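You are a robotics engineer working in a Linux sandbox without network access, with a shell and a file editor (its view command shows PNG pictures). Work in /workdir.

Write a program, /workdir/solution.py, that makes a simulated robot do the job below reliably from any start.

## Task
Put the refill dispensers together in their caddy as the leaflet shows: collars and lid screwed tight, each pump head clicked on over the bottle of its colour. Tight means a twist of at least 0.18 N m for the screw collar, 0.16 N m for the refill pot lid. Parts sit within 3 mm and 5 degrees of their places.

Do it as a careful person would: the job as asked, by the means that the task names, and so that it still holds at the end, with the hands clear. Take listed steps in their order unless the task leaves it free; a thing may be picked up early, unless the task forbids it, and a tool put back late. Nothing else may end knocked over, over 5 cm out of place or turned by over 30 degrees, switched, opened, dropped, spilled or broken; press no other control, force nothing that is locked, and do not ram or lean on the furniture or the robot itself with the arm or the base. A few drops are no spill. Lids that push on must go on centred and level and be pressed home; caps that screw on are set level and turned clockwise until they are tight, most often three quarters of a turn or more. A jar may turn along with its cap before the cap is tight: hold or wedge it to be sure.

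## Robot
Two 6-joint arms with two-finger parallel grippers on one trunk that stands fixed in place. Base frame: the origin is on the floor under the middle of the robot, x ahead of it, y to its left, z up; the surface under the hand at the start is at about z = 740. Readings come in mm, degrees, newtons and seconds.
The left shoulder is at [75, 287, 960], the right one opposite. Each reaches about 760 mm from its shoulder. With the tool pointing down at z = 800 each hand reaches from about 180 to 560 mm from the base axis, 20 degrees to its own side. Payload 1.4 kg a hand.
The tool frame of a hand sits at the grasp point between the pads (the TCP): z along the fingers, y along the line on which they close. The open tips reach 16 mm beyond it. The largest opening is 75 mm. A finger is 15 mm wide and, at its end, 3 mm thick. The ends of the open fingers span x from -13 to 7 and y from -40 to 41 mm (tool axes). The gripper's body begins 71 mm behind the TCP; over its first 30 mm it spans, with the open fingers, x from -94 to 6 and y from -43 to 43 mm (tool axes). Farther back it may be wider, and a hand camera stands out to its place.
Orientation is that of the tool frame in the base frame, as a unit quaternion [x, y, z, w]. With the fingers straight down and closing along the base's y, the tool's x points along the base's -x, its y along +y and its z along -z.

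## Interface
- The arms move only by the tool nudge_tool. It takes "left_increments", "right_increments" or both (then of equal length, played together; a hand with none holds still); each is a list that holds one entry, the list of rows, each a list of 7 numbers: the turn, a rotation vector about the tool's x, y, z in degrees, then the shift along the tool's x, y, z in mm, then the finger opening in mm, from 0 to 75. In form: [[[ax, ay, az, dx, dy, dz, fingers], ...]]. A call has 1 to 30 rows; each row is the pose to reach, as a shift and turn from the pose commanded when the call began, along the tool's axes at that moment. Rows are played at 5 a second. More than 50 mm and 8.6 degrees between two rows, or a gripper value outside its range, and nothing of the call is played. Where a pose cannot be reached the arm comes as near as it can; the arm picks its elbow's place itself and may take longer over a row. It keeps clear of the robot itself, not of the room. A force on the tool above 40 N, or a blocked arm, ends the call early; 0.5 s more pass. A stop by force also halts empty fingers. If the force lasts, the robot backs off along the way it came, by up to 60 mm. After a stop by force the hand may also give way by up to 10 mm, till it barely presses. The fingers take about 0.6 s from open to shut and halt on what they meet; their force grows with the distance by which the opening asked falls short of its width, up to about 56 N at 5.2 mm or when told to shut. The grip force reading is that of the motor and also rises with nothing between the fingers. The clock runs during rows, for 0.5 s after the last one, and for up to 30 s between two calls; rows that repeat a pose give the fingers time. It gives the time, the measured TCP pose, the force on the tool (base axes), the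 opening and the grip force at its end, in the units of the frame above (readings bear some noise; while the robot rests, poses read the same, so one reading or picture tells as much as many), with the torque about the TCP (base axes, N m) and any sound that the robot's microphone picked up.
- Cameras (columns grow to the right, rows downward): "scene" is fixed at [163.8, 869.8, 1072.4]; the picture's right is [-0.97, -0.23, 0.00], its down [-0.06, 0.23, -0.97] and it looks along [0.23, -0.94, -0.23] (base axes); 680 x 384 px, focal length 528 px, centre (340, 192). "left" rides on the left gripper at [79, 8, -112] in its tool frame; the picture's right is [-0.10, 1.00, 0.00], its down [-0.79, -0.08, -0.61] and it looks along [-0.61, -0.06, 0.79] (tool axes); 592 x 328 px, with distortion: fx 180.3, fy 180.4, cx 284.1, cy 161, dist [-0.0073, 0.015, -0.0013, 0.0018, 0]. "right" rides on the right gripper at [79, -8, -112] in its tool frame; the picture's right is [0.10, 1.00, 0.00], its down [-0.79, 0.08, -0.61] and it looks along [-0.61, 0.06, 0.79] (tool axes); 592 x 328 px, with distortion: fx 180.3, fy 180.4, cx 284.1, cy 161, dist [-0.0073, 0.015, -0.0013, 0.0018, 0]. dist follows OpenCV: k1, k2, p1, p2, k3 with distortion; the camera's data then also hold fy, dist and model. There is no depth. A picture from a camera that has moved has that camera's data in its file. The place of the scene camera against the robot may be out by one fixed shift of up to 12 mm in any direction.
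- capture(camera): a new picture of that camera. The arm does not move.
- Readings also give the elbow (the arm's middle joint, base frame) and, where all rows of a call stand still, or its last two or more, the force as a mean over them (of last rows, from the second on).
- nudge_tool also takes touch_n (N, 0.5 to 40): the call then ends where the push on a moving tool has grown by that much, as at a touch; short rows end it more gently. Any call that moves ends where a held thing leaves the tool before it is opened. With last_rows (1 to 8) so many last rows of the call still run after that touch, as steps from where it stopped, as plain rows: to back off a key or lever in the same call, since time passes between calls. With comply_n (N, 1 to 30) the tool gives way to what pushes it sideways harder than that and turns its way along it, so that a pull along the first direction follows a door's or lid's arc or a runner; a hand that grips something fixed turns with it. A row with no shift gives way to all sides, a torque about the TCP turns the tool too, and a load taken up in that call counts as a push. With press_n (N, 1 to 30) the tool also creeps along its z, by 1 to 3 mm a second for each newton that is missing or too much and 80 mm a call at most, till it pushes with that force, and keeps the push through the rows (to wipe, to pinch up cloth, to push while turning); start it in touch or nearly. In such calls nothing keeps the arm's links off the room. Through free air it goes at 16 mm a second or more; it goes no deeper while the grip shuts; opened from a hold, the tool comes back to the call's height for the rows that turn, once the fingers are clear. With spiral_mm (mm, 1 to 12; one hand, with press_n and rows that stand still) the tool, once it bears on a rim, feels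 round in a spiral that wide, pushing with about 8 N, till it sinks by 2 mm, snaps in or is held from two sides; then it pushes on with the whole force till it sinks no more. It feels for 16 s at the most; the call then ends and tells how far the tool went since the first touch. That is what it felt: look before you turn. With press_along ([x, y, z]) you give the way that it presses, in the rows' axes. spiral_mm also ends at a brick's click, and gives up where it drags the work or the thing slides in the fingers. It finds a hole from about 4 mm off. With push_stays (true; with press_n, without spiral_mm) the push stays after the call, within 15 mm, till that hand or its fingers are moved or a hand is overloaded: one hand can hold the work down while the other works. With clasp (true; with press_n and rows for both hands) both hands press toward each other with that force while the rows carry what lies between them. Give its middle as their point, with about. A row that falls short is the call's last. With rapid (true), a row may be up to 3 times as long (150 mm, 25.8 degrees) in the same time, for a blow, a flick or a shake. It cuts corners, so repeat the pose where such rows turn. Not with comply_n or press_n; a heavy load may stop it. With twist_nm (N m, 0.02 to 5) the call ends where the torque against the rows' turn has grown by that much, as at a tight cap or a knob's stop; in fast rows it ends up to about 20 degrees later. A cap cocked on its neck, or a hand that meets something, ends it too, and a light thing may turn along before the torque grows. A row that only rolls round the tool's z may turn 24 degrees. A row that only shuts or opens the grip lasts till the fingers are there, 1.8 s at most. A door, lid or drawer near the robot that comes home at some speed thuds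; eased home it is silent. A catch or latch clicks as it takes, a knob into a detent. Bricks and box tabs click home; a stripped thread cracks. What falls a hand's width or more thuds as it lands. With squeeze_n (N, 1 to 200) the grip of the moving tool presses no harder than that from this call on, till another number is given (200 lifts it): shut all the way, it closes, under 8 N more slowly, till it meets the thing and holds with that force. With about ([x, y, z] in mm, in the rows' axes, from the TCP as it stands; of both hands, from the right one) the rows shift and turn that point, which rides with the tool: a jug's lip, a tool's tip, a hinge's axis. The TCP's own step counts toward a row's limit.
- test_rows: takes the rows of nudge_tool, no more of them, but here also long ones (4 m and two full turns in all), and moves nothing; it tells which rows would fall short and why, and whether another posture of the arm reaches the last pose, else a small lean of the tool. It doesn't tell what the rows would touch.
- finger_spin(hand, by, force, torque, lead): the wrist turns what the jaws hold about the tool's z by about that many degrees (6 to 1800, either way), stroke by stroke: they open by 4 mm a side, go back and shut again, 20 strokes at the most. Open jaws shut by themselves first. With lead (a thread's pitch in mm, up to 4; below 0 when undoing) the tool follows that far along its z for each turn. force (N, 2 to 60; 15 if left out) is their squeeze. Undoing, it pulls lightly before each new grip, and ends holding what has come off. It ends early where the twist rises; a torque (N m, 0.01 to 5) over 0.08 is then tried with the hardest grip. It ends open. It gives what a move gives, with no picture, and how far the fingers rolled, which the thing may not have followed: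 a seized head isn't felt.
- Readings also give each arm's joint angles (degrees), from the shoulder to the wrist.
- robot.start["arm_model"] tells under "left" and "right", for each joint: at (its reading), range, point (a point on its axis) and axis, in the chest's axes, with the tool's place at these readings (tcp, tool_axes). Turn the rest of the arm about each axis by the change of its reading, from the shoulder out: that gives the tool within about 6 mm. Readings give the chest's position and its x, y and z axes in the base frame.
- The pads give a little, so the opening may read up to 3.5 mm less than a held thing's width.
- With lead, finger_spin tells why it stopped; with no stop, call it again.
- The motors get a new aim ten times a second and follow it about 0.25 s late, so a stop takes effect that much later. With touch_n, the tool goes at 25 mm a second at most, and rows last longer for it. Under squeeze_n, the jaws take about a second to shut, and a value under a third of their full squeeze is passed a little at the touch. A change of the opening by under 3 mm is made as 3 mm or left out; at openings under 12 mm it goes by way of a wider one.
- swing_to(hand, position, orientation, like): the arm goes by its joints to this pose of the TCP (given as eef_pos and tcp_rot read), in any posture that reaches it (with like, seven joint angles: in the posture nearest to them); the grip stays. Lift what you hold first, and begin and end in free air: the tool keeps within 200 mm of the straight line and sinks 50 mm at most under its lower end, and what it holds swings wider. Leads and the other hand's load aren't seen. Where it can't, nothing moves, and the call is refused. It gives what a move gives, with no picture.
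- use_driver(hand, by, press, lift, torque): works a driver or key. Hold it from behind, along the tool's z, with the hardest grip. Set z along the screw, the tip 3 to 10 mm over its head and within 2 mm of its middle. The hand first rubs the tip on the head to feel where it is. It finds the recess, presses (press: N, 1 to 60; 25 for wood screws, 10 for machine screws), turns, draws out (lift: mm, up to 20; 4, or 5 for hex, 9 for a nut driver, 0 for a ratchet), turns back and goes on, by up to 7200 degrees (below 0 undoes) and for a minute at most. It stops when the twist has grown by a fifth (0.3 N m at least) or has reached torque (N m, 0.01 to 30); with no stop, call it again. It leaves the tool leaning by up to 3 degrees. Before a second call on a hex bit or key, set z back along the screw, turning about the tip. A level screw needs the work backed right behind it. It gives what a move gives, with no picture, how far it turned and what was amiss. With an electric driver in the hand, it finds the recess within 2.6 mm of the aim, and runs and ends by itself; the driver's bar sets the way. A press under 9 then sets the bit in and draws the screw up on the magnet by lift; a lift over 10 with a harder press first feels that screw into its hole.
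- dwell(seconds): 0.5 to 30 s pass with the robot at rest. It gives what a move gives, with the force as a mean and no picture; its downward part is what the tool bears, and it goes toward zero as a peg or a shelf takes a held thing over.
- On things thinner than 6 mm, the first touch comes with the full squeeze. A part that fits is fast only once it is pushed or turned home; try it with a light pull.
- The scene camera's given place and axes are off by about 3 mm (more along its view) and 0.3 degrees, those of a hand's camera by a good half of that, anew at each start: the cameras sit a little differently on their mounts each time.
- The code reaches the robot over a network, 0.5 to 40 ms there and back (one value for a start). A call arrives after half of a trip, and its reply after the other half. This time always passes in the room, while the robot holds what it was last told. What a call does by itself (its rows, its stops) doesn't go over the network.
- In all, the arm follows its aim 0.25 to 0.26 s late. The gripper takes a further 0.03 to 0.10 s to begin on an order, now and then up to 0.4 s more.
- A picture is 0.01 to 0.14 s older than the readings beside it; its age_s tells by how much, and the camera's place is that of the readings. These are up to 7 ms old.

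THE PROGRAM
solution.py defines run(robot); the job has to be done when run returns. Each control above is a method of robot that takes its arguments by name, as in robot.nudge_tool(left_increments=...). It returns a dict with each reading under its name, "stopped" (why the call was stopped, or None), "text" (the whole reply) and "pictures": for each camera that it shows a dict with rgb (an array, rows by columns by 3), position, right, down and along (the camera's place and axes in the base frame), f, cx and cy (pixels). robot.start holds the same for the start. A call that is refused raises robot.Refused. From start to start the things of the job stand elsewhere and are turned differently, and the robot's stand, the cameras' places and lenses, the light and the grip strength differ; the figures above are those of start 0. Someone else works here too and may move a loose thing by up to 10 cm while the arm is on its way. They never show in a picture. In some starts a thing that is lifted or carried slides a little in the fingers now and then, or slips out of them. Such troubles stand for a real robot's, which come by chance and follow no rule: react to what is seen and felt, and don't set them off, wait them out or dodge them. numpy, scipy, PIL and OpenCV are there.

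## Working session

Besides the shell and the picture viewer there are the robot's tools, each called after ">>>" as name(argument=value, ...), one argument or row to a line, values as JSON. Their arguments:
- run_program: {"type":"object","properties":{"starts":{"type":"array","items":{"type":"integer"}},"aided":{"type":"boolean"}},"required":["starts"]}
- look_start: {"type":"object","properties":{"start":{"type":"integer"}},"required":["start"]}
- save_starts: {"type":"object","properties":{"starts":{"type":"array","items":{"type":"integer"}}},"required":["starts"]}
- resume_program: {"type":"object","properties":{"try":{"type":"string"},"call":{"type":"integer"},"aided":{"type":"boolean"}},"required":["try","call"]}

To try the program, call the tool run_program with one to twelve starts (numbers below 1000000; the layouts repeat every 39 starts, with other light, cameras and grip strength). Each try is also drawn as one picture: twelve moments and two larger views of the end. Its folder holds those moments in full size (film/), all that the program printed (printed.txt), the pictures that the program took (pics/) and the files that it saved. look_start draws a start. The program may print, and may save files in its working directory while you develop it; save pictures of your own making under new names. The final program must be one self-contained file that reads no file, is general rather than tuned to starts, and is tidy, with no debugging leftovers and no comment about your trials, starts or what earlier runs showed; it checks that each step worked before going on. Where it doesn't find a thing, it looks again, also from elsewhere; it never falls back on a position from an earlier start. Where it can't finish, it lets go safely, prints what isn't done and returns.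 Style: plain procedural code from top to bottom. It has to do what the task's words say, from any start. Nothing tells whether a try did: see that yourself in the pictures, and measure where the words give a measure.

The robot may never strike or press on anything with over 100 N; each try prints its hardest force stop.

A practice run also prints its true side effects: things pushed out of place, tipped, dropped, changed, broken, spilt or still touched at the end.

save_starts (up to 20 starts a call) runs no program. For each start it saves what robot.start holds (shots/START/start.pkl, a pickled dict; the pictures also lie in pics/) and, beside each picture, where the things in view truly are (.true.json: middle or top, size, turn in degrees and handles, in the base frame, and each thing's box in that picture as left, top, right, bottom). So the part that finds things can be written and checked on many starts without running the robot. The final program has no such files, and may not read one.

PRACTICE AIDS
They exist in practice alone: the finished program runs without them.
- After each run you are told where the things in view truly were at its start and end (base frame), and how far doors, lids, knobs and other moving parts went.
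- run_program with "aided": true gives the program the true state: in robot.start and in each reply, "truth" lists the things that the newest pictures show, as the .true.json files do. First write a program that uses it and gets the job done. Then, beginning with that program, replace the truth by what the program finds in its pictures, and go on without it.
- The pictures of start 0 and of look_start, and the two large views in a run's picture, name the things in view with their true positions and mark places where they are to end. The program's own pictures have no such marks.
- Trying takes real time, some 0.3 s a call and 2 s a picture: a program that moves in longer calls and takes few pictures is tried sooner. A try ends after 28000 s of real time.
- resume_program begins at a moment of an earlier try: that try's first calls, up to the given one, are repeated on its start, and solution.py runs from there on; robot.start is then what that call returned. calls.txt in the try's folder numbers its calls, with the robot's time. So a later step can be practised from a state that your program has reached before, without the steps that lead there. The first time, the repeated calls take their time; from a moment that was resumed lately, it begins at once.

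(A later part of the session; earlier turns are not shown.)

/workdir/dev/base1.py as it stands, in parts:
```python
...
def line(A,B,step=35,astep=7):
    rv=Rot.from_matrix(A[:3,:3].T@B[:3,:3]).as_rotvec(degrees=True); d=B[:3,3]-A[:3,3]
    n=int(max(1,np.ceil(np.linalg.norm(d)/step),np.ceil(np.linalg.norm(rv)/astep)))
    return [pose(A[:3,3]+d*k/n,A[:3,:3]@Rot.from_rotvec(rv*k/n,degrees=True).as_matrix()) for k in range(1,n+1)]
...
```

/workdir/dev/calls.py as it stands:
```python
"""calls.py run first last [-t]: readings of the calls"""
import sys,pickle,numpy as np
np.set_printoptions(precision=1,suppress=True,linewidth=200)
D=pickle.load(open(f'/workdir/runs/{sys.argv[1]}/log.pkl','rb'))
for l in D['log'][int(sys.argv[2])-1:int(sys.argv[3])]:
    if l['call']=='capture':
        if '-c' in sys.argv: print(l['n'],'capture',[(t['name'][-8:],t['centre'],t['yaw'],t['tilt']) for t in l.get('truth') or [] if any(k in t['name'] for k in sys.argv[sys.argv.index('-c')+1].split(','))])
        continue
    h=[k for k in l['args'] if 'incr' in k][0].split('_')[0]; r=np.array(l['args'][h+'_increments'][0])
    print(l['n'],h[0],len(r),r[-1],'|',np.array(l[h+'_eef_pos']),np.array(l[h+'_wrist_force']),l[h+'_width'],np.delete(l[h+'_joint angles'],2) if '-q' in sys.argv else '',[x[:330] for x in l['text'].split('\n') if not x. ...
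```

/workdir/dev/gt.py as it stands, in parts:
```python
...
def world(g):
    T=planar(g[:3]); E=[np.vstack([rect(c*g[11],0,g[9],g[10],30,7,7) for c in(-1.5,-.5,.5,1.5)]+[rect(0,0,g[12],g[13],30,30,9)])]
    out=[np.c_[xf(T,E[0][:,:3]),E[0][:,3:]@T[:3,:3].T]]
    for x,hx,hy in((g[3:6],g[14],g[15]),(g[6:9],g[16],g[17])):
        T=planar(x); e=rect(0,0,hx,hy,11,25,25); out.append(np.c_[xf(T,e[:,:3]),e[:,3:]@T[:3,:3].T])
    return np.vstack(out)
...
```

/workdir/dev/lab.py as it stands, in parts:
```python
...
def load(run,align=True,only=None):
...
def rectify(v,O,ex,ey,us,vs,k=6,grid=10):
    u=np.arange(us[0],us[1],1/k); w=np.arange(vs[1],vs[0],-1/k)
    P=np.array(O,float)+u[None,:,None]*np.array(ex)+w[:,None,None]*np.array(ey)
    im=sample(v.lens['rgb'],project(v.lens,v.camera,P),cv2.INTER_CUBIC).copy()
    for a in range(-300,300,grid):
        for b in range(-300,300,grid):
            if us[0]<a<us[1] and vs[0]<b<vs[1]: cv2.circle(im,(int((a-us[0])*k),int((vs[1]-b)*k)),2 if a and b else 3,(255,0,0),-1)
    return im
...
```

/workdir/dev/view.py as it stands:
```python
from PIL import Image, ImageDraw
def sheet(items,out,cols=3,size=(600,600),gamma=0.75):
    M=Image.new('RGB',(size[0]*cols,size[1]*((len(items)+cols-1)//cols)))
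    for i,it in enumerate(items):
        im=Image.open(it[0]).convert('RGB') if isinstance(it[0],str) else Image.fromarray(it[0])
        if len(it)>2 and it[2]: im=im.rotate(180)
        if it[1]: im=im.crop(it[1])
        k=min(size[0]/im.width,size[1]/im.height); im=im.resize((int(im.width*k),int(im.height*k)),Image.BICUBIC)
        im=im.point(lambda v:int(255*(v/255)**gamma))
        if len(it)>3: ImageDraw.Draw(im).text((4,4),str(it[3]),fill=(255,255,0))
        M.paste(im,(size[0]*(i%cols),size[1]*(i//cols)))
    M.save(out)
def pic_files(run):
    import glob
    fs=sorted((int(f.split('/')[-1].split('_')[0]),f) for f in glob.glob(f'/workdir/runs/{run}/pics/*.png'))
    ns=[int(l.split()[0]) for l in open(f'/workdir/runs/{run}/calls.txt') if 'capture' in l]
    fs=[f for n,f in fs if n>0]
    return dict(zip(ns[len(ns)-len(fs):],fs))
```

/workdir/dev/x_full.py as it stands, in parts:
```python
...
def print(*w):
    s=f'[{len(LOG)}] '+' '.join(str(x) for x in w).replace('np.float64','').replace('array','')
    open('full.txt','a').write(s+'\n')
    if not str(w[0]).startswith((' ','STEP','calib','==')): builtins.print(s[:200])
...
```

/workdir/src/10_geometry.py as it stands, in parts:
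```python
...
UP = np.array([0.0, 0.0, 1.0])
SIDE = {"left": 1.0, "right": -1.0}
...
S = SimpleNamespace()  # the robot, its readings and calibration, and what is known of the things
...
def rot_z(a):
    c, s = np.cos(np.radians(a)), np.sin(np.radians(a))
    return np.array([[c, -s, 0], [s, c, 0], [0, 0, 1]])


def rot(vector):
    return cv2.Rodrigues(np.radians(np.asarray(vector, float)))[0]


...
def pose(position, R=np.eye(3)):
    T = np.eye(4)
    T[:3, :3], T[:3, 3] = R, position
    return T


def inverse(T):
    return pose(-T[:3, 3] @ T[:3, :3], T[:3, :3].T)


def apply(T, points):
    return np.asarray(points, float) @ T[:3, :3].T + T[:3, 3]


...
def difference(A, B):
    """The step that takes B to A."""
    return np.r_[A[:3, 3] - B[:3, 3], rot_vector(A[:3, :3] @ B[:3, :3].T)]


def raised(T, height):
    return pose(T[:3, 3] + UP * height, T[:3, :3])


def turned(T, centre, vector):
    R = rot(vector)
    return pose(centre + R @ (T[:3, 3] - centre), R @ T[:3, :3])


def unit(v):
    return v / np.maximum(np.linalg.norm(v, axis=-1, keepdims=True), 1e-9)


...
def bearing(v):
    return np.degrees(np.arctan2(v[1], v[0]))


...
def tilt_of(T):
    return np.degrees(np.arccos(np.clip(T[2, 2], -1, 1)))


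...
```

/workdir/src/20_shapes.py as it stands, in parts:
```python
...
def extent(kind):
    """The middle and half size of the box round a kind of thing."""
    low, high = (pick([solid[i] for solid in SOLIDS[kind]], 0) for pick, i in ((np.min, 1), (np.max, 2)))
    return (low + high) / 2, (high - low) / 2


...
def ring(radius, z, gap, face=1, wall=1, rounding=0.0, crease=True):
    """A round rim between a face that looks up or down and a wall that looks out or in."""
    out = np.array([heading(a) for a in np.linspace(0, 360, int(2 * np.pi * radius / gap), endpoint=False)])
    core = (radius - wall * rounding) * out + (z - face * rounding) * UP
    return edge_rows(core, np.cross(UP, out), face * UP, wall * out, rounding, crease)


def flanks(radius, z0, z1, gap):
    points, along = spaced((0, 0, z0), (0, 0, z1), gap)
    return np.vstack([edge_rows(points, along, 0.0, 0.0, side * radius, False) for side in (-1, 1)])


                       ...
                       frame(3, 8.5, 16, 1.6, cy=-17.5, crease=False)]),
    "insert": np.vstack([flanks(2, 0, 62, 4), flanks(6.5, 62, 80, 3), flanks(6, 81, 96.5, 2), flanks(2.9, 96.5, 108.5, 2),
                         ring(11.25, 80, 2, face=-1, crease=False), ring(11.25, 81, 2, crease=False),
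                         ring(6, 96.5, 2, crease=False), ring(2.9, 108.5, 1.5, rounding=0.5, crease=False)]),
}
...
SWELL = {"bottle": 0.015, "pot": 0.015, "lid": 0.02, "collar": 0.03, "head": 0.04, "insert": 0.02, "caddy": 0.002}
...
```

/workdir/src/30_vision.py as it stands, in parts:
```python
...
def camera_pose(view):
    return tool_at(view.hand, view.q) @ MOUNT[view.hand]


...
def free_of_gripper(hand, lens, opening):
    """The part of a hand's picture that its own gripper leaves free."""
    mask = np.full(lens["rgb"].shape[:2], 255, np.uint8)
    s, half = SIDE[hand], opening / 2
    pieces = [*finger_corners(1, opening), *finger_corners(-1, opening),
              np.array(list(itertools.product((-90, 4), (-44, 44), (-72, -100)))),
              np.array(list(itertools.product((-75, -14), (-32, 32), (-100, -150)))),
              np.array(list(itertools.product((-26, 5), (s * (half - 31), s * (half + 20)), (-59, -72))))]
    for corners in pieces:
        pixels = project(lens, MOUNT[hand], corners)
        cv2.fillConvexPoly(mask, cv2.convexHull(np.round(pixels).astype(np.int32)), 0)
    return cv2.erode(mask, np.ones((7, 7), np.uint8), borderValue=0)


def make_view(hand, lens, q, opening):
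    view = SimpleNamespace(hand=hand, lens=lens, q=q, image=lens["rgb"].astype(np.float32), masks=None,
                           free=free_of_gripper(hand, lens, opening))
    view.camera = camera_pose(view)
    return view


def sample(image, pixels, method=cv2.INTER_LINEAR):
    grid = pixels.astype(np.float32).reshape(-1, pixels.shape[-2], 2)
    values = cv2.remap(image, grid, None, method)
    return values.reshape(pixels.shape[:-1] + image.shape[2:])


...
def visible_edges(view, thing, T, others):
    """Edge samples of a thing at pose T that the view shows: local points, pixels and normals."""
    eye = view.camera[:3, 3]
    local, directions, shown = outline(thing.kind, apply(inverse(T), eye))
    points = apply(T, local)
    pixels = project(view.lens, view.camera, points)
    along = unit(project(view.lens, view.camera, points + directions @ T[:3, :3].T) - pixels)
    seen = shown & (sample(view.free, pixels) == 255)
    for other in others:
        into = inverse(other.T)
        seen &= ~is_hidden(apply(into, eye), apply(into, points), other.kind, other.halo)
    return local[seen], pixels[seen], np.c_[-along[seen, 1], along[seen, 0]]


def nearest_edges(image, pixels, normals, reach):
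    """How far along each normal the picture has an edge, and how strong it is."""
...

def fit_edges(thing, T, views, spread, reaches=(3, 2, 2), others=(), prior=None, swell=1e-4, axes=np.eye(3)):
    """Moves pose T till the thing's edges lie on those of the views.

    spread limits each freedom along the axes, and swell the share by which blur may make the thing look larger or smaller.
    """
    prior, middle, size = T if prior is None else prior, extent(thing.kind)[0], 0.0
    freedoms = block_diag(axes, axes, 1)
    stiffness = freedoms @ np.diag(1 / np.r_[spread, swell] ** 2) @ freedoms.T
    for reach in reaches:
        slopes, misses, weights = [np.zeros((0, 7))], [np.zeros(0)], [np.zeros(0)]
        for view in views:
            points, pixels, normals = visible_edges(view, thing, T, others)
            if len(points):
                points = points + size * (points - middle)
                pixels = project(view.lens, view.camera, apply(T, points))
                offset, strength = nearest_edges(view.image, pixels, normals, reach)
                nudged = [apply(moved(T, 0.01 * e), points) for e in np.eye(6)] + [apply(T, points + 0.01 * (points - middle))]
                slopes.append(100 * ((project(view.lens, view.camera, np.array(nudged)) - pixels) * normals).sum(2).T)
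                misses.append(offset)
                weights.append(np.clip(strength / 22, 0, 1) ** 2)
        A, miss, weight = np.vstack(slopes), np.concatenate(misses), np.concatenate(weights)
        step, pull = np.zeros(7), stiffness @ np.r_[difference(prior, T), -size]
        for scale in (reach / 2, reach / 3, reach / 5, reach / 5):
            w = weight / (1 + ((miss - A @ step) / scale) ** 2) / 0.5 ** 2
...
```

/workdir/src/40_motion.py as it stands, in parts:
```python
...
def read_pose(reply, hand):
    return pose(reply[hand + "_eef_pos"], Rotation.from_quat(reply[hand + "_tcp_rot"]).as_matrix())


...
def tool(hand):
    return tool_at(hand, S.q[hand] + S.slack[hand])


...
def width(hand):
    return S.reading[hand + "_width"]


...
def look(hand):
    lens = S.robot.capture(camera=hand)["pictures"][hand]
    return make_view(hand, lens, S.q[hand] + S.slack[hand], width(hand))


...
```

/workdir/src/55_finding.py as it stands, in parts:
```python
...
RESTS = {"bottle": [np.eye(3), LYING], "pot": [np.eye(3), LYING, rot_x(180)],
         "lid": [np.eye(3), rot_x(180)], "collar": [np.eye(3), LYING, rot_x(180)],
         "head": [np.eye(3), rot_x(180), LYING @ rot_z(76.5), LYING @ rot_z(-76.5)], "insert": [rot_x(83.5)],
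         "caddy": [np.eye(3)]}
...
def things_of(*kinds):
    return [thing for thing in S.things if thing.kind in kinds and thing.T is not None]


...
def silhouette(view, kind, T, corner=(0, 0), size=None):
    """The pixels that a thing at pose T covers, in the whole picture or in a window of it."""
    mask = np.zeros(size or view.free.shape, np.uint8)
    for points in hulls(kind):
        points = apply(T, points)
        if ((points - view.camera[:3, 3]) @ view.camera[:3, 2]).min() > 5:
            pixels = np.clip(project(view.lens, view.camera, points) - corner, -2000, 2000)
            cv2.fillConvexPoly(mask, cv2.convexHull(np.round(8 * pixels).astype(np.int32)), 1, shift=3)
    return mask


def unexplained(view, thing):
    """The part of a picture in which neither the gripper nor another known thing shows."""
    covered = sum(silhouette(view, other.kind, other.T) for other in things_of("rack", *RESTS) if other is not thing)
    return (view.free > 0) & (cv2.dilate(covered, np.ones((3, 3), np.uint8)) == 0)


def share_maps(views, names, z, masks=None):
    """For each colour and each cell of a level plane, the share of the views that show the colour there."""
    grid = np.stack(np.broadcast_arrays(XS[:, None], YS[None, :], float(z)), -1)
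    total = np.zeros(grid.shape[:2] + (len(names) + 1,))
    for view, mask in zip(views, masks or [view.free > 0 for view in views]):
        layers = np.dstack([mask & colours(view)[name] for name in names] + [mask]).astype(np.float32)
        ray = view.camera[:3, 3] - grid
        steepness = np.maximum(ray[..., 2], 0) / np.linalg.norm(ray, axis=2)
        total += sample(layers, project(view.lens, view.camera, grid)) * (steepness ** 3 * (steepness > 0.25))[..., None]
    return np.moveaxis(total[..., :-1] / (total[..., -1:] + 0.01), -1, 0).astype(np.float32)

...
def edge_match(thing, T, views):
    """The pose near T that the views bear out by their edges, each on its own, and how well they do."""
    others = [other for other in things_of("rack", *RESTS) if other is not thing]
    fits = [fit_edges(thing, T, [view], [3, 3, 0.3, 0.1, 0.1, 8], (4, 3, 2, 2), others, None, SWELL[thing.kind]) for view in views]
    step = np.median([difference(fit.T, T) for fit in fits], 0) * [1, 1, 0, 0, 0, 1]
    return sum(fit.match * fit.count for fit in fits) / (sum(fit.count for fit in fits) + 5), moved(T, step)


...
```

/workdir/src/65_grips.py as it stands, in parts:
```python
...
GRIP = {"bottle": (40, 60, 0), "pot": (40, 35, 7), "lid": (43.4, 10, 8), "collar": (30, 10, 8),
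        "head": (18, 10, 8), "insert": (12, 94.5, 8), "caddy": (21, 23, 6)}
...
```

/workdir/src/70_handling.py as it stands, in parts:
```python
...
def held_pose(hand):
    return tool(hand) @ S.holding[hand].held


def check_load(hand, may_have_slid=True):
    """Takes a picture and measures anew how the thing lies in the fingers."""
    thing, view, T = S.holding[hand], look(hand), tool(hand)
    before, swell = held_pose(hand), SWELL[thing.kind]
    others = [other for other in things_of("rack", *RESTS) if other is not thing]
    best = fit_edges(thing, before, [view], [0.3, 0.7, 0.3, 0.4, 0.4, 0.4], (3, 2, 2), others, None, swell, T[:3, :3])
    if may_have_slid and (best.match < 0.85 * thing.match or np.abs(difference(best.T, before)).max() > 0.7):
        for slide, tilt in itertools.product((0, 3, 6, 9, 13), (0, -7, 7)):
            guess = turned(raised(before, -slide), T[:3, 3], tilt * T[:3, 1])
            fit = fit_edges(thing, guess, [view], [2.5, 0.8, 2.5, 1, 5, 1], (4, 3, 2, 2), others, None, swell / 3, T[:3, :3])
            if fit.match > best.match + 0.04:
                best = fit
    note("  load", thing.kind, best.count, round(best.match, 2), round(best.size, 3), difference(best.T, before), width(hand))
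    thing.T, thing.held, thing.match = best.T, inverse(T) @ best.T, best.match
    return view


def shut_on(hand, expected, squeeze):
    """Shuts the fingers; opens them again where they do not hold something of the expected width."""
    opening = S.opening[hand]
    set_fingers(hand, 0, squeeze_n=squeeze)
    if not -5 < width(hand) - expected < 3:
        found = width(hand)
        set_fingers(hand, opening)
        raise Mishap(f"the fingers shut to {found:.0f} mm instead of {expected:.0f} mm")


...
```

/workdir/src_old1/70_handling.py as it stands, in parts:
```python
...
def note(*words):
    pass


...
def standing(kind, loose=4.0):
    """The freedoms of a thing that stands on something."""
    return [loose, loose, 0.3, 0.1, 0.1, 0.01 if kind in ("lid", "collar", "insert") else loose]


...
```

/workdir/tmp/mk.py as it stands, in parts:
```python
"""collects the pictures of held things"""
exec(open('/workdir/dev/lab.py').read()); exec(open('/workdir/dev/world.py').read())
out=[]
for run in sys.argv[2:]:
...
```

```bash
cd /workdir; export OMP_NUM_THREADS=1 OPENBLAS_NUM_THREADS=1; cp -r src src_old2; python3 - <<'E'
import re
def sub(f,a,b,n=1):
    s=open(f).read(); assert a in s,(f,a); open(f,'w').write(s.replace(a,b) if n==0 else s.replace(a,b,n))
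sub('src/20_shapes.py','''    "insert": np.vstack([flanks(2, 0, 62, 4), flanks(6.5, 62, 80, 3), flanks(6, 81, 96.5, 2), flanks(2.9, 96.5, 108.5, 2),
                         ring(11.25, 80, 2, face=-1, crease=False), ring(11.25, 81, 2, crease=False),
                         ring(6, 96.5, 2, crease=False), ring(2.9, 108.5, 1.5, rounding=0.5, crease=False)]),''',
'''    "insert": np.vstack([flanks(2, 0, 58, 7), flanks(6.5, 62, 80, 3), flanks(6, 81, 96.5, 2.5), flanks(2.9, 96.5, 108.5, 2.5),
                         ring(2, 0, 0.5, face=-1, crease=False), ring(6.5, 62, 1.5, face=-1, rounding=1, crease=False),
                         ring(11.25, 80, 2.5, face=-1, crease=False), ring(11.25, 81, 2.5, crease=False),
                         ring(6, 96.5, 2, crease=False), ring(2.9, 108.5, 1.5, rounding=0.5, crease=False)]),''')
sub('src/30_vision.py','''def fit_edges(thing, T, views, spread, reaches=(3, 2, 2), others=(), prior=None, swell=1e-4, axes=np.eye(3)):
    """Moves pose T till the thing's edges lie on those of the views.

    spread limits each freedom along the axes, and swell the share by which blur may make the thing look larger or smaller.
    """
    prior, middle, size = T if prior is None else prior, extent(thing.kind)[0], 0.0
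    freedoms = block_diag(axes, axes, 1)
    stiffness = freedoms @ np.diag(1 / np.r_[spread, swell] ** 2) @ freedoms.T
''','''def fit_edges(thing, T, views, spread, reaches=(3, 2, 2), others=(), swell=1e-4, about=None):
    """Moves pose T till the thing's edges lie on those of the views.

    spread limits the shifts and turns, which are those of the frame named about where there is one;
    swell limits the share by which blur may make the thing look larger or smaller.
    """
    prior, middle, size, freedoms = T, extent(thing.kind)[0], 0.0, np.eye(7)
    if about is not None:
        freedoms = block_diag(about[:3, :3], about[:3, :3], 1)
        freedoms[:3, 3:6] = np.radians(np.cross(about[:3, :3].T, (T - about)[:3, 3])).T
    stiffness = np.linalg.inv(freedoms @ np.diag(np.r_[spread, swell] ** 2) @ freedoms.T)
''')
sub('src/30_vision.py','offset, strength = nearest_edges(view.image, pixels, normals, reach)','offset, strength = nearest_edges(vivid(view) if thing.kind == "head" else view.image, pixels, normals, reach)')
sub('src/30_vision.py','''    return cv2.erode(mask, np.ones((7, 7), np.uint8), borderValue=0)


def make_view(hand, lens, q, opening):
    view = SimpleNamespace(hand=hand, lens=lens, q=q, image=lens["rgb"].astype(np.float32), masks=None,
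                           free=free_of_gripper(hand, lens, opening))
    view.camera = camera_pose(view)
    return view
''','''    return mask


def make_view(hand, lens, q, opening):
    bare = free_of_gripper(hand, lens, opening)
    view = SimpleNamespace(hand=hand, lens=lens, q=q, image=lens["rgb"].astype(np.float32), masks=None, vivid=None,
                           bare=bare, free=cv2.erode(bare, np.ones((7, 7), np.uint8), borderValue=0))
    view.camera = camera_pose(view)
    return view


def vivid(view):
    """The picture with colour and shade stressed, in which a coloured thing stands out even in shadow."""
    if view.vivid is None:
        light = np.log(view.image + 30)
        shade = light.mean(2, keepdims=True)
        view.vivid = np.dstack([190 * (light - shade), 110 * shade])
    return view.vivid
''')
sub('src/30_vision.py','seen = shown & (sample(view.free, pixels) == 255)','seen = shown & (sample(view.bare if thing.kind == "head" else view.free, pixels) == 255)')
sub('src/55_finding.py','(4, 3, 2, 2), others, None, SWELL[thing.kind])','(4, 3, 2, 2), others, SWELL[thing.kind])')
s=open('src/70_handling.py').read(); a=s.index('def check_load'); b=s.index('def shut_on')
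s=s[:a]+'''def measure_load(thing, view, T, before):
    """The pose of a thing in the fingers of a tool at T; it may have slid down and tipped about their line."""
    others, swell = [other for other in things_of("rack", *RESTS) if other is not thing], SWELL[thing.kind]
    pads = pose(apply(T, [0, 0, GRIP[thing.kind][2]]), rot_z(bearing(T[:, 1]) - 90))
    tips = thing.kind in ("bottle", "pot", "insert")
    firm = fit_edges(thing, before, [view], [0.15, 0.4, 0.15, 0.2, 0.2, 0.3], (2, 2), others, swell, pads)
    slid = max((fit_edges(thing, turned(raised(before, -slide), pads[:3, 3], tilt * pads[:3, 1]), [view],
                          [0.15, 0.4, 2, 0.2, 2 if tips else 0.5, 0.3], (3, 2, 2), others, swell, pads)
                for slide in (0, 3, 6, 9, 12) for tilt in ((0, -4, 4) if tips else (0,))),
               key=lambda fit: fit.match - 0.006 * np.abs(difference(fit.T, before)[2:]).sum())
    drift = np.abs(difference(firm.T, before)[:3]).max()
    return slid if slid.match > max(firm.match + 0.1 - 0.15 * (drift > 1), 0.6) and slid.T[2, 3] < before[2, 3] + 1 else firm


def check_load(hand):
    """Takes a picture and measures anew how the held thing lies in the fingers."""
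    thing, view, T = S.holding[hand], look(hand), tool(hand)
    fit = measure_load(thing, view, T, held_pose(hand))
    note("  load", thing.kind, fit.count, round(fit.match, 2), round(fit.size, 3), difference(fit.T, held_pose(hand)), width(hand))
    thing.T, thing.held = fit.T, inverse(T) @ fit.T
    return view


'''+s[b:]
open('src/70_handling.py','w').write(s)
E
python3 tmp/mk.py tmp/held.pkl 023_start{0,1,3,9,10,20}
cat > tmp/d.py <<'E'
exec(open('/workdir/dev/lab.py').read()); exec(open('/workdir/dev/world.py').read())
G=pickle.load(open('tmp/held.pkl','rb')); S.things=[]
for kind in sys.argv[1].split(','):
    R=[]
    for g in G:
        if g['kind']!=kind: continue
        for v in g['views']: v.image=v.lens['rgb'].astype(np.float32)
        th=SimpleNamespace(kind=kind,T=g['views'][0].tool@g['held']); v=g['views'][0]; H=g['held'].copy()
        if kind=='head': H[1,3]=0
        P0=v.tool@H
        fits=[fit_edges(th,turned(pose(P0[:3,3]+v.tool[:3,1]*y,P0[:3,:3]),P0[:3,3]+v.tool[:3,1]*y,UP*a),[v],standing(th,1.5),(3,2,2),(),SWELL[kind]) for a in ((-8,0,8) if kind=='head' else (0,)) for y in (-1.5,0,1.5)]
        f=max(fits,key=lambda f:f.match); H=inverse(v.tool)@f.T
        for v in g['views'][1:3]:
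            P=v.tool@H; row=[]; Rz=rot_z(bearing(v.tool[:,1])-90)
            for d,a in ((0,0),(3,0),(6,0),(5,4),(5,-4)):
                f=measure_load(th,v,v.tool,raised(turned(P,v.tool[:3,3]+8*v.tool[:3,2],-a*v.tool[:3,1]),d)); e=difference(f.T,P)
                row.append([e[:3]@Rz[:,0],e[2],e[3:]@Rz[:,1],f.match])
            R.append(row); row=np.array(row)
            if abs(row[0,:3]).max()>1.5 or abs(row[1:,0]).max()>2.5 or abs(row[1:,1]).max()>3.2: print('  ',g['run'][-7:],v.n,f'p{180-tilt_of(v.tool):.0f}',*row.round(1))
    R=np.array(R); print(kind,len(R),'median abs',*np.median(abs(R),0))
E
python3 tmp/d.py head,collar,lid,insert,pot,bottle | cut -c1-200
```

```text
79
   _start1 550 p7 [-0.  -0.  -0.   0.5] [-0.1  3.   0.   0.2] [-0.   6.  -0.   0.2] [ 0.8  5.  -4.   0.2] [-0.8  5.1  4.   0.2]
   start10 554 p23 [ 0.1  0.  -0.   0.9] [-0.1  3.  -0.   0.9] [-0.2  6.  -0.1  0.8] [ 0.7  5.  -4.   0.8] [-0.9  5.   3.9  0.8]
   start10 557 p36 [-0.2  0.  -0.   0.8] [-0.   3.   0.   0.8] [0.1 6.  0.  0.8] [ 0.9  4.8 -4.   0.7] [-0.8  5.2  4.   0.8]
head 32 median abs [0.03 0.02 0.02 0.83] [0.02 0.19 0.07 0.83] [0.02 0.19 0.07 0.83] [0.63 0.34 3.79 0.77] [0.64 0.35 3.81 0.78]
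   _start1 326 p8 [-0.1 -0.1  0.   0.7] [-0.  -0.6 -0.   0.7] [-0.  -0.6 -0.   0.7] [ 0.7  5.  -4.   0.3] [-0.8  5.   4.   0.2]
   _start9 312 p0 [-0.  -0.  -0.1  0.7] [ 0.  -0.1 -0.4  0.7] [ 0.  -0.1 -0.4  0.7] [ 0.6 -0.1 -3.7  0.7] [-0.7  5.   4.   0.1]
   _start9 527 p15 [-0.  -5.3  0.   1. ] [-0.  -5.3  0.   1. ] [-0.  -5.3  0.   1. ] [ 0.5 -5.3 -3.8  1. ] [-0.5 -5.5  3.5  0.9]
   start20 362 p7 [ 0.   0.  -0.   0.6] [-0.1  2.9 -0.   0.2] [-0.1  5.9 -0.   0.2] [ 0.9  4.9 -4.   0.2] [-1.   5.1  4.   0.2]
   start20 442 p23 [0. 0. 0. 1.] [-0.3  2.9 -0.1  1. ] [-0.7  5.9 -0.2  1. ] [ 0.4  5.  -4.1  1. ] [-0.9  0.4  3.4  0.9]
   start20 445 p22 [-0.1 -0.   0.   0.9] [-0.3  2.9 -0.1  0.9] [ 0.1 -1.5  0.1  1. ] [ 0.5  5.  -4.1  0.9] [-0.7 -2.9  4.   1. ]
collar 26 median abs [0.03 0.02 0.03 0.91] [0.02 0.08 0.19 0.91] [0.02 0.08 0.2  0.92] [0.62 0.22 3.66 0.89] [0.72 0.45 3.7  0.81]
lid 6 median abs [0.05 0.03 0.01 0.95] [0.02 0.12 0.02 0.95] [0.02 0.12 0.02 0.95] [0.7  0.78 3.94 0.94] [0.69 0.61 3.89 0.94]
   _start0 212 p7 [-0.1 -0.   0.   0.7] [-0.3  3.   0.1  0.7] [-0.   6.   0.   0.5] [14.6  2.4 -9.1  0.8] [ 1.8 -2.3 -0.9  0.7]
   _start0 214 p1 [-1.4 -1.1  0.8  0.8] [-1.4 -1.1  0.8  0.8] [-1.4 -1.1  0.8  0.8] [-1.7 -0.6  1.   0.8] [-6.   2.7  3.8  0.8]
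   _start1 232 p16 [ 0.7 -1.5 -0.4  0.8] [ 0.7 -1.5 -0.4  0.8] [ 0.7 -1.5 -0.4  0.8] [ 1.  -1.6 -0.7  0.9] [-3.7 -0.7  2.3  0.8]
   _start1 256 p15 [ 0.3  0.  -0.1  0.7] [-0.   3.   0.   0.7] [-0.3  6.   0.2  0.6] [0.1 2.6 0.  0.7] [-13.3   4.1   8.3   0.8]
   _start1 258 p14 [ 0.6 -1.6 -0.4  0.8] [ 0.6 -1.6 -0.4  0.8] [ 0.6 -1.6 -0.4  0.8] [ 0.3 -1.3 -0.2  0.8] [ 0.3 -1.4 -0.2  0.8]
   _start1 297 p15 [ 0.1 -0.1 -0.1  0.6] [-7.9  3.   4.9  0.7] [-7.9  3.   4.9  0.7] [0.1 2.6 0.1 0.6] [-8.2  3.2  5.   0.7]
   _start1 299 p15 [ 0.1 -0.1 -0.1  0.9] [ 1.2 -0.9 -0.8  0.9] [ 1.2 -0.9 -0.8  0.9] [ 1.3 -0.9 -0.8  0.9] [-5.4  0.4  3.4  0.9]
   _start3 217 p14 [-5.4  0.   3.3  0.8] [-5.4  0.   3.3  0.8] [-5.4  0.   3.3  0.8] [-5.8  0.5  3.3  0.8] [-5.2 -0.3  3.3  0.8]
   _start3 219 p14 [ 0.8 -1.6 -0.5  0.8] [ 0.8 -1.6 -0.5  0.8] [ 0.8 -1.6 -0.5  0.8] [ 1.  -1.7 -0.7  0.9] [ 0.9 -1.7 -0.5  0.8]
   _start3 247 p15 [-0.  -0.  -0.   0.7] [-5.6  0.9  3.5  0.8] [-5.6  0.9  3.5  0.8] [ 4.6 -1.4 -2.9  0.7] [-5.2  0.7  3.3  0.8]
   _start3 249 p14 [-0.3 -0.1  0.1  0.9] [-0.2 -0.6  0.1  0.9] [-0.2 -0.6  0.1  0.9] [-0.5 -0.4  0.3  0.9] [-9.2  3.   5.9  0.9]
   _start3 274 p22 [ 3.3 -0.4 -1.9  0.7] [ 3.3 -0.4 -1.9  0.7] [ 3.3 -0.4 -1.9  0.7] [ 3.1 -0.2 -1.8  0.7] [-10.8   0.7   6.4   0.7]
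   _start9 224 p7 [ 1.3 -1.8 -0.8  0.9] [ 1.3 -1.8 -0.8  0.9] [ 1.3 -1.8 -0.8  0.9] [ 1.3 -1.7 -0.8  0.9] [ 1.  -1.3 -0.7  0.9]
   _start9 251 p14 [-5.3 -0.2  3.3  0.9] [-5.3 -0.2  3.3  0.9] [-5.3 -0.2  3.3  0.9] [ 2.5 -2.8 -1.7  0.8] [-5.4 -0.   3.4  0.9]
   _start9 280 p14 [-1.7 -0.4  1.   1. ] [-1.7 -0.4  1.   1. ] [-1.7 -0.4  1.   1. ] [-1.9 -0.2  1.   1. ] [-1.5 -0.7  1.1  1. ]
   _start9 282 p18 [ 0.1 -0.  -0.1  0.8] [-6.3  0.2  3.9  0.9] [-6.3  0.2  3.9  0.9] [ 1.8 -1.1 -1.1  0.9] [-11.    2.4   7.    0.9]
   start10 223 p15 [ 0.2  0.  -0.1  0.7] [-0.3  2.9  0.1  0.7] [-0.3  2.2  0.2  0.7] [-0.7 -0.4  0.2  0.8] [-8.3  0.5  5.1  0.8]
   start10 261 p16 [ 1.8 -1.5 -1.1  0.9] [ 1.8 -1.5 -1.1  0.9] [ 1.8 -1.5 -1.1  0.9] [ 2.2 -1.6 -1.4  0.9] [ 1.9 -1.6 -1.1  0.9]
   start10 287 p15 [ 0.  -0.  -0.   0.8] [-0.1 -1.3  0.   0.8] [-0.1 -1.3  0.   0.8] [ 2.5 -1.8 -1.6  0.8] [-9.3  2.7  5.7  0.8]
   start20 258 p7 [ 1.7 -2.5 -0.9  0.9] [ 1.7 -2.5 -0.9  0.9] [ 1.7 -2.5 -0.9  0.9] [ 1.6 -2.1 -1.1  0.8] [-10.5   3.3   6.5   0.8]
   start20 260 p7 [ 0.6 -1.7 -0.4  0.9] [ 0.6 -1.7 -0.4  0.9] [ 0.6 -1.7 -0.4  0.9] [ 1.  -1.7 -0.8  0.8] [ 1.4 -2.8 -0.5  0.8]
   start20 295 p7 [ 1.6 -2.6 -1.   0.8] [ 1.6 -2.6 -1.   0.8] [ 1.6 -2.6 -1.   0.8] [ 6.7  5.4 -4.1  0.4] [-8.9  2.2  5.4  0.8]
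   start20 297 p7 [ 0.8 -2.4 -0.5  0.9] [ 0.8 -2.4 -0.5  0.9] [ 0.8 -2.4 -0.5  0.9] [ 0.7 -2.1 -0.6  0.9] [ 1.1 -2.9 -0.5  0.9]
   start20 326 p15 [-1.6 -1.   1.   0.9] [-1.6 -1.   1.   0.9] [-1.6 -1.   1.   0.9] [-1.6 -0.8  0.8  0.9] [-1.5 -1.1  0.9  0.9]
insert 32 median abs [0.68 0.72 0.39 0.85] [0.91 1.3  0.57 0.86] [0.91 1.3  0.57 0.86] [1.08 1.31 0.8  0.86] [1.86 1.4  1.1  0.86]
   start10 100 p0 [-0.3 -3.6  0.5  1. ] [-0.3 -3.6  0.5  1. ] [-0.3 -3.6  0.5  1. ] [-0.4 -3.3  0.4  1. ] [-0.1 -3.7  0.4  1. ]
pot 12 median abs [0.08 0.01 0.1  0.97] [0.13 0.08 0.19 0.97] [0.13 0.08 0.19 0.97] [0.24 0.14 0.26 0.97] [0.15 0.31 0.35 0.97]
   _start0 128 p0 [ 3.  -4.7 -2.8  0.8] [ 3.  -4.7 -2.8  0.8] [ 3.  -4.7 -2.8  0.8] [ 2.3 -3.4 -2.8  0.8] [ 4.  -6.6 -2.7  0.8]
   _start1 198 p30 [ 3.4 -2.9 -3.1  0.8] [ 3.4 -2.9 -3.1  0.8] [ 3.4 -2.9 -3.1  0.8] [ 2.8 -2.6 -3.2  0.8] [ 4.2 -3.4 -3.1  0.8]
   _start9 136 p1 [ 3.1 -5.8 -2.7  1. ] [ 3.1 -5.8 -2.7  1. ] [ 3.1 -5.8 -2.7  1. ] [ 2.2 -4.3 -2.8  1. ] [ 4.1 -7.6 -2.6  1. ]
   start10 190 p30 [ 1.1 -2.8 -1.   0.9] [ 1.1 -2.8 -1.   0.9] [ 1.1 -2.8 -1.   0.9] [ 0.5 -2.4 -1.   0.9] [ 1.4 -3.2 -0.6  0.9]
bottle 38 median abs [0.09 0.02 0.07 0.89] [0.31 0.07 0.29 0.9 ] [0.31 0.07 0.29 0.9 ] [0.63 0.55 0.24 0.89] [0.33 0.61 0.26 0.9 ]
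```

```bash
cd /workdir; export OMP_NUM_THREADS=1 OPENBLAS_NUM_THREADS=1; rm -f tmp/a.png; cat > tmp/e.py <<'E'
exec(open('/workdir/dev/lab.py').read()); exec(open('/workdir/dev/world.py').read())
G=pickle.load(open('tmp/held.pkl','rb')); S.things=[]; it=[]
for g in G:
    if g['kind']!='insert': continue
    for v in g['views'][1:3]:
        P=v.tool@g['held']; eye=apply(inverse(P),v.camera[:3,3]); d=unit(-eye*[1,1,0]); ex=np.cross(d,UP)
        im=rectify(v,P[:3,3],P[:3,:3]@ex,P[:3,2],(-14,14),(-20,112),3,1000)
        for z in (0,62,80): cv2.line(im,(0,int((112-z)*3)),(12,int((112-z)*3)),(255,0,0))
        it.append((im,None,False,str(v.n)))
sheet(it,'/workdir/tmp/a.png',16,(86,398),.8)
E
python3 tmp/e.py
```

```text
(no output)
```

View /workdir/tmp/a.png

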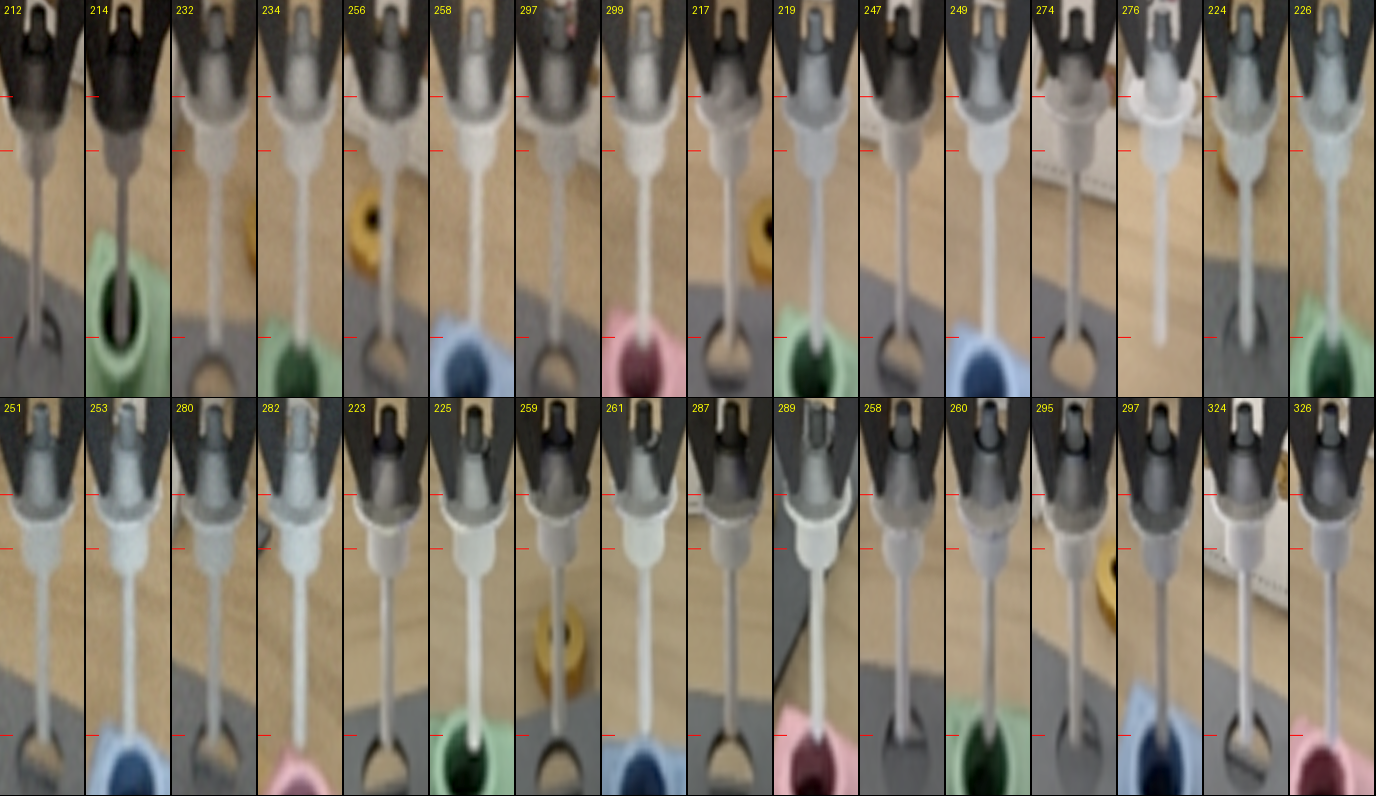

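```bash
cd /workdir; export OMP_NUM_THREADS=1 OPENBLAS_NUM_THREADS=1; cat > tmp/g.py <<'E'
exec(open('/workdir/dev/lab.py').read())
for run in sys.argv[1:]:
    D=pickle.load(open(f'/workdir/runs/{run}/log.pkl','rb')); C={h:read_pose(D['start'],h) for h in SIDE}; R=[]
    for l in D['log']:
        if l['call']!='nudge_tool': continue
        h=[k for k in l['args'] if 'incr' in k][0].split('_')[0]; rows=np.array(l['args'][h+'_increments'][0]); r=rows[-1]
        C[h]=C[h]@pose(r[3:6],rot(r[:3])); M=read_pose(l,h)
        if l['stopped']: C[h]=M; continue
        if 'out of reach' in l['text']: break
        d=difference(M,C[h]); R.append([l['n'],np.linalg.norm(d[:3]),np.linalg.norm(d[3:]),np.linalg.norm(l[h+'_wrist_force']),np.linalg.norm(r[3:6]),rows[-1,6],len(rows),*d[:3]])
    R=np.array(R); far=R[:,4]>24
    print(run,len(R),'long moves lag',np.percentile(R[far,1],[50,90,97]),'force',np.percentile(R[far,3],[50,90,97]),'| open',np.percentile(R[R[:,5]>0,1],[50,90,99,100]),np.percentile(R[R[:,5]>0,3],[50,90,99,100]))
    for r in R[(R[:,1]>7)&((R[:,5]>0)|far&(R[:,6]>8))][:6]: print('    ',r.round(1))
E
python3 tmp/g.py 023_start{0,1,3,9,10,20}
```

```text
023_start0 155 long moves lag [ 2.27  5.33 17.08] force [ 2.01  4.36 13.08] | open [ 2.11  4.27  8.18 10.97] [ 1.98  3.78 10.52 14.2 ]
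     [ 80.   16.3   2.    5.8  43.    0.   10.   -4.3  -5.5 -14.7]
     [85.   7.6  0.5  1.  62.5 32.6 10.  -1.2 -1.9 -7.3]
     [136.   11.    1.3   1.9   0.   51.1   2.   -1.2  -3.6  10.3]
     [216.   53.4   3.8  25.2  64.    0.   29.    0.8  -1.3  53.4]
     [229.   53.5   3.7  26.3  68.4   0.   27.   -1.5   0.4  53.5]
023_start1 595 long moves lag [2.95 6.09 9.23] force [1.85 3.97 7.86] | open [ 3.15  5.3   8.63 16.33] [ 1.88  4.27 12.47 13.88]
     [ 83.    9.8   1.5   4.6 111.5   0.   30.   -2.2   3.6  -8.8]
     [150.    9.1   2.    1.3   0.   51.4   2.    4.2  -6.7   4.4]
     [182.    9.6   1.4   2.4   0.   51.1   2.    2.9  -4.8   7.8]
     [242.    7.8   1.7   2.1   0.   22.9   2.    4.2   4.9   4.4]
     [277.    8.    1.2   1.8   0.   22.9   2.    2.4   5.    5.7]
     [342.    8.1   0.4   2.6   0.   42.3   2.   -2.2   0.6   7.8]
023_start3 266 long moves lag [2.57 3.94 5.64] force [2.28 4.06 6.91] | open [ 2.57  3.97  8.41 16.14] [ 2.18  4.02 10.28 15.39]
     [ 77.    8.4   1.5   5.  103.8   0.   21.   -3.7   3.4  -6.7]
     [167.    8.9   1.2   1.5   0.   51.3   2.    4.   -4.7   6.5]
     [233.    8.1   1.2   2.4   0.   22.8   2.    3.5   4.5   5.8]
     [258.    7.2   1.3   0.9   0.   23.1   2.    2.6   4.1   5.3]
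     [281.   62.9  11.3   9.6  68.    0.   28.   34.1  12.2  51.5]
     [287.   23.5   4.9   2.3  25.1   0.   22.   18.3   6.8  13.2]
023_start9 703 long moves lag [2.9  5.63 7.07] force [1.93 3.62 6.33] | open [ 2.84  5.33 12.46 13.15] [ 1.93  5.26 14.18 17.35]
     [81.  10.7  1.5  3.9 59.9  0.  24.  -5.   2.9 -9. ]
     [373.   13.1   0.9  15.1  11.5  47.    7.   -3.2  -0.5  12.7]
     [374.   13.2   0.8  13.7   1.1  47.    6.   -4.3  -0.1  12.4]
     [375.   12.6   1.   14.2   0.1  47.    6.   -3.8  -0.6  12. ]
     [376.   12.5   1.   13.9   0.   47.    6.   -3.3  -0.9  12. ]
     [377.   12.3   1.   14.    0.   47.    6.   -3.   -0.5  11.9]
023_start10 432 long moves lag [2.98 6.89 8.62] force [2.05 4.94 9.6 ] | open [ 3.03  6.43 22.14 23.38] [ 2.16  8.19 12.96 14.09]
     [309.   14.3   0.8   7.6  36.   47.    7.    2.    2.6  13.9]
     [311.   23.4   0.7  14.1  11.9  47.   11.    1.9   2.7  23.1]
     [312.   22.7   0.7  13.2   0.1  47.   10.    1.4   1.7  22.5]
     [313.   22.1   0.6  13.    0.1  47.   10.    1.    2.   22. ]
     [314.   22.    0.5  11.1   0.1  47.   10.    1.3   2.2  21.8]
     [315.   18.2   0.3  11.3   0.4  47.   10.   -1.6   1.   18.1]
023_start20 599 long moves lag [2.99 4.97 5.88] force [1.87 5.69 8.41] | open [ 2.9   5.19 15.67 15.89] [ 1.85  5.76 13.85 14.66]
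     [78.   8.2  1.1  4.9 60.2  0.  28.  -3.3  3.5 -6.7]
     [275.    7.3   1.3   1.5   0.   22.8   2.    3.4   4.8   4.2]
     [352.   15.9   0.7  12.3  12.1  47.    8.    1.2   1.5  15.8]
     [353.   15.8   0.7  13.3   0.2  47.    7.    1.6   1.3  15.7]
     [354.   15.8   0.9  12.6   0.3  47.    7.    1.9   1.1  15.7]
     [355.   15.6   1.1  12.9   0.1  47.    7.    2.4   1.8  15.3]
```

```bash
cd /workdir; export OMP_NUM_THREADS=1 OPENBLAS_NUM_THREADS=1; awk -F'[][]' '$2>=304 && $2<=322' runs/023_start10/full.txt | cut -c1-230; python3 dev/calls.py 023_start10 307 320 -c collar | cut -c1-250;  awk -F'[][]' '$2>=346 && $2<=362' runs/023_start20/full.txt | cut -c1-230; python3 dev/calls.py 023_start20 349 360 | cut -c1-150; rm -f tmp/a.png; python3 - <<'E'
import sys; sys.path.insert(0,'dev')
from view import *
it=[]
for run,ns in (('023_start10',(308,310,319)),('023_start20',(349,351,360)),('023_start9',(370,372,381))):
    F=pic_files(run)
    for n in ns:
        k=min(F,key=lambda m:abs(m-n)); it.append((F[k],(108,0,508,328),True,f'{run} {k}'))
sheet(it,'tmp/a.png',3,(480,394),.8)
E
```

```text
[304]   refit insert 70 0.81 0.004 [ 0.1  -0.02  2.38  0.92 -0.52 -0.  ]
[304]   seat True [-0.46  0.54  2.38  0.92 -0.52 -0.  ]
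[304] == checkpoint 304 a collar on the green bottle 44
[304] STEP a collar on the green bottle
[306]   find collar gold [(0.91, 0.82, [446.0, -364.0], 0), (0.5, 0.82, [446.0, -364.0], 180), (0.39, 0.8, [437.0, -359.0], 90)]
[306]  plan collar gold [ 445.93 -364.04  756.5 ] 0 42 87 271 [((0.6), 'right', (240, (7.5)), (270, (7.5)), ([330.71, -94.09, 835.35]))] inf
[308]   refit collar 75 0.99 0.022 [-0.23 -0.03  0.01 -0.    0.   -0.  ]
[308]   refit collar 75 0.99 0.022 [-0.    0.01  0.01 -0.    0.   -0.  ]
[310]   refit collar 75 0.95 0.017 [-0.27 -0.24  0.01 -0.01 -0.    0.  ]
[310]   refit collar 150 0.97 0.019 [ 0.1   0.15  0.06 -0.01  0.   -0.  ]
[319]   refit collar 50 0.94 0.01 [ 1.23 -0.51  0.04 -0.01  0.01 -0.  ]
[319]   shut 29.6 [ 1.16 -0.39  8.67  0.53  0.42 -0.19]
[321]   load collar 50 0.83 0.011 [-0.02  0.    0.   -0.12  0.07  0.  ] 29.6
307 r 24 [11.7  4.  67.9  1.8 -6.9 35.6 47. ] | [ 461.1 -355.2  817. ] [0.3 0.7 0.5] 47.2  ["right joints allow a turn about the tool's z of: [50.0, -190.0]"]
308 capture [('w collar', [460.0, -285.0, 756.0], -90.0, 0), ('w collar', [460.0, -355.0, 756.0], -90.0, 0), ('w collar', [619.0, -371.0, 748.0], 129.0, 0)]
309 r 7 [ 0.4 -0.1  0.3  3.3 -4.7 35.6 47. ] | [ 460.4 -356.8  790.9] [-1.5  1.1  7.4] 46.8  ["right joints allow a turn about the tool's z of: [50.0, -190.0]"]
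310 capture [('w collar', [460.0, -285.0, 756.0], -90.0, 0), ('w collar', [460.0, -355.0, 756.0], -90.0, 0), ('w collar', [619.0, -371.0, 748.0], 129.0, 0)]
311 r 11 [-0.  -0.  -0.4  2.3 -0.9 11.6 47. ] | [ 459.9 -356.2  788.3] [-3.7  1.6 13.5] 46.4  ["right joints allow a turn about the tool's z of: [50.0, -190.0]"]
312 r 10 [-0.  0.  0.  0.  0. -0. 47.] | [ 459.5 -357.2  787.7] [-4.5  1.7 12.3] 46.4  ["right joints allow a turn about the tool's z of: [50.0, -190.0]"]
313 r 10 [-0.   0.   0.   0.1  0.1 -0.  47. ] | [ 459.1 -356.8  787.2] [-5.6  1.5 11.6] 46.4  ["right joints allow a turn about the tool's z of: [50.0, -190.0]"]
314 r 10 [-0.   0.  -0.   0.1  0.  -0.  47. ] | [ 459.4 -356.5  787. ] [-3.   1.8 10.5] 46.4  ["right joints allow a turn about the tool's z of: [50.0, -190.0]"]
315 r 10 [-0.1  0.1 -0.1  0.4  0.1 -0.1 47. ] | [ 456.6 -357.2  783.3] [-6.1  1.8  9.3] 46.4  ["right joints allow a turn about the tool's z of: [50.0, -190.0]"]
316 r 8 [-0.2  0.2  0.   0.6  0.7 -0.4 47. ] | [ 455.9 -357.1  783.1] [-6.5  1.8  8. ] 46.4  ["right joints allow a turn about the tool's z of: [50.0, -190.0]"]
317 r 8 [ 0.   0.  -0.   0.2 -0.3  0.1 47. ] | [ 455.1 -356.5  781.4] [-7.6  1.1  8.4] 46.4  ["right joints allow a turn about the tool's z of: [50.0, -190.0]"]
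318 r 2 [0. 0. 0. 0. 0. 0. 0.] | [ 461.3 -357.1  777.1] [-3.6  0.4  4.4] 29.6  ["right joints allow a turn about the tool's z of: [50.0, -190.0]"]
319 capture [('w collar', [461.0, -286.0, 756.0], -90.0, 0), ('w collar', [461.0, -356.0, 757.0], -87.0, 0), ('w collar', [619.0, -371.0, 748.0], 129.0, 0)]
320 r 5 [  0.    0.   -0.   -3.3   1.6 -24.6   0. ] | [ 456.  -357.5  783.5] [ 0.1  0.4 -1.8] 29.6  ["right joints allow a turn about the tool's z of: [50.0, -190.0]"]
[347]   find collar gold [(0.9, 0.83, [348.0, -195.0], 0), (0.51, 0.83, [348.0, -195.0], 180), (0.37, 0.82, [336.0, -190.0], 90)]
[347]  plan collar gold [ 348.05 -194.67  756.5 ] 0 40 88 273 [((0.6), 'right', (30, (7.5)), (270, (7.5)), ([313.99, -75.31, 835.77]))] inf
[349]   refit collar 75 0.96 0.018 [ 0.28 -0.61  0.01  0.   -0.   -0.  ]
[349]   refit collar 75 0.96 0.018 [-0.   -0.01  0.01  0.   -0.   -0.  ]
[351]   refit collar 75 0.82 0.015 [-0.41 -0.62  0.01  0.   -0.   -0.  ]
[351]   refit collar 150 0.91 0.013 [ 0.34  0.54 -0.27  0.   -0.   -0.  ]
[360]   refit collar 50 0.82 0.016 [ 0.45  0.32  0.03  0.01 -0.    0.  ]
[360]   shut 30.1 [ 1.49  0.86  3.29 -0.28  0.21  0.07]
[362]   load collar 50 0.57 0.011 [ 0.09  0.03  0.06  0.07  0.01 -0.  ] 30.1
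350 r 6 [-0.4  0.   0.   7.6  2.  34.6 47. ] | [ 356.5 -176.7  782.1] [-1.7 -1.6  4.4] 46.8  ["right joints allow a turn about the tool's z of: [170.0
352 r 8 [ 0.1  0.1  0.   2.4  0.4 11.9 47. ] | [ 357.1 -176.7  780.7] [-4.3 -1.3 11.4] 46.5  ["right joints allow a turn about the tool's z of: [170.0
353 r 7 [ 0.   0.   0.   0.1 -0.1 -0.  47. ] | [ 357.6 -177.   780.6] [-4.4 -0.9 12.5] 46.5  ["right joints allow a turn about the tool's z of: [170.0
354 r 7 [-0.   0.  -0.  -0.2  0.2  0.  47. ] | [ 357.8 -176.9  780.6] [-5.2 -2.7 11.2] 46.5  ["right joints allow a turn about the tool's z of: [170.0
355 r 7 [ 0.  -0.   0.1 -0.   0.1 -0.  47. ] | [ 358.2 -176.2  780.2] [-5.2 -1.4 11.7] 46.5  ["right joints allow a turn about the tool's z of: [170.0
356 r 7 [ 0.  -0.  -0.1 -0.  -0.1 -0.  47. ] | [ 358.6 -176.6  780.3] [-5.2 -0.4 11.9] 46.8  ["right joints allow a turn about the tool's z of: [170.0
357 r 7 [ 0.  -0.   0.1 -0.   0.1 -0.  47. ] | [ 358.7 -176.   780. ] [-5.3 -2.  12.6] 46.5  ["right joints allow a turn about the tool's z of: [170.0
358 r 7 [ 0.  -0.  -0.1 -0.1 -0.2 -0.  47. ] | [ 359.3 -176.4  780. ] [-1.   1.6 10. ] 46.5  ["right joints allow a turn about the tool's z of: [170.0
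359 r 2 [0. 0. 0. 0. 0. 0. 0.] | [ 358.6 -176.2  770.9] [-0.3  0.3  4.1] 30.1  ["right joints allow a turn about the tool's z of: [170.0, -70.0]"]
```

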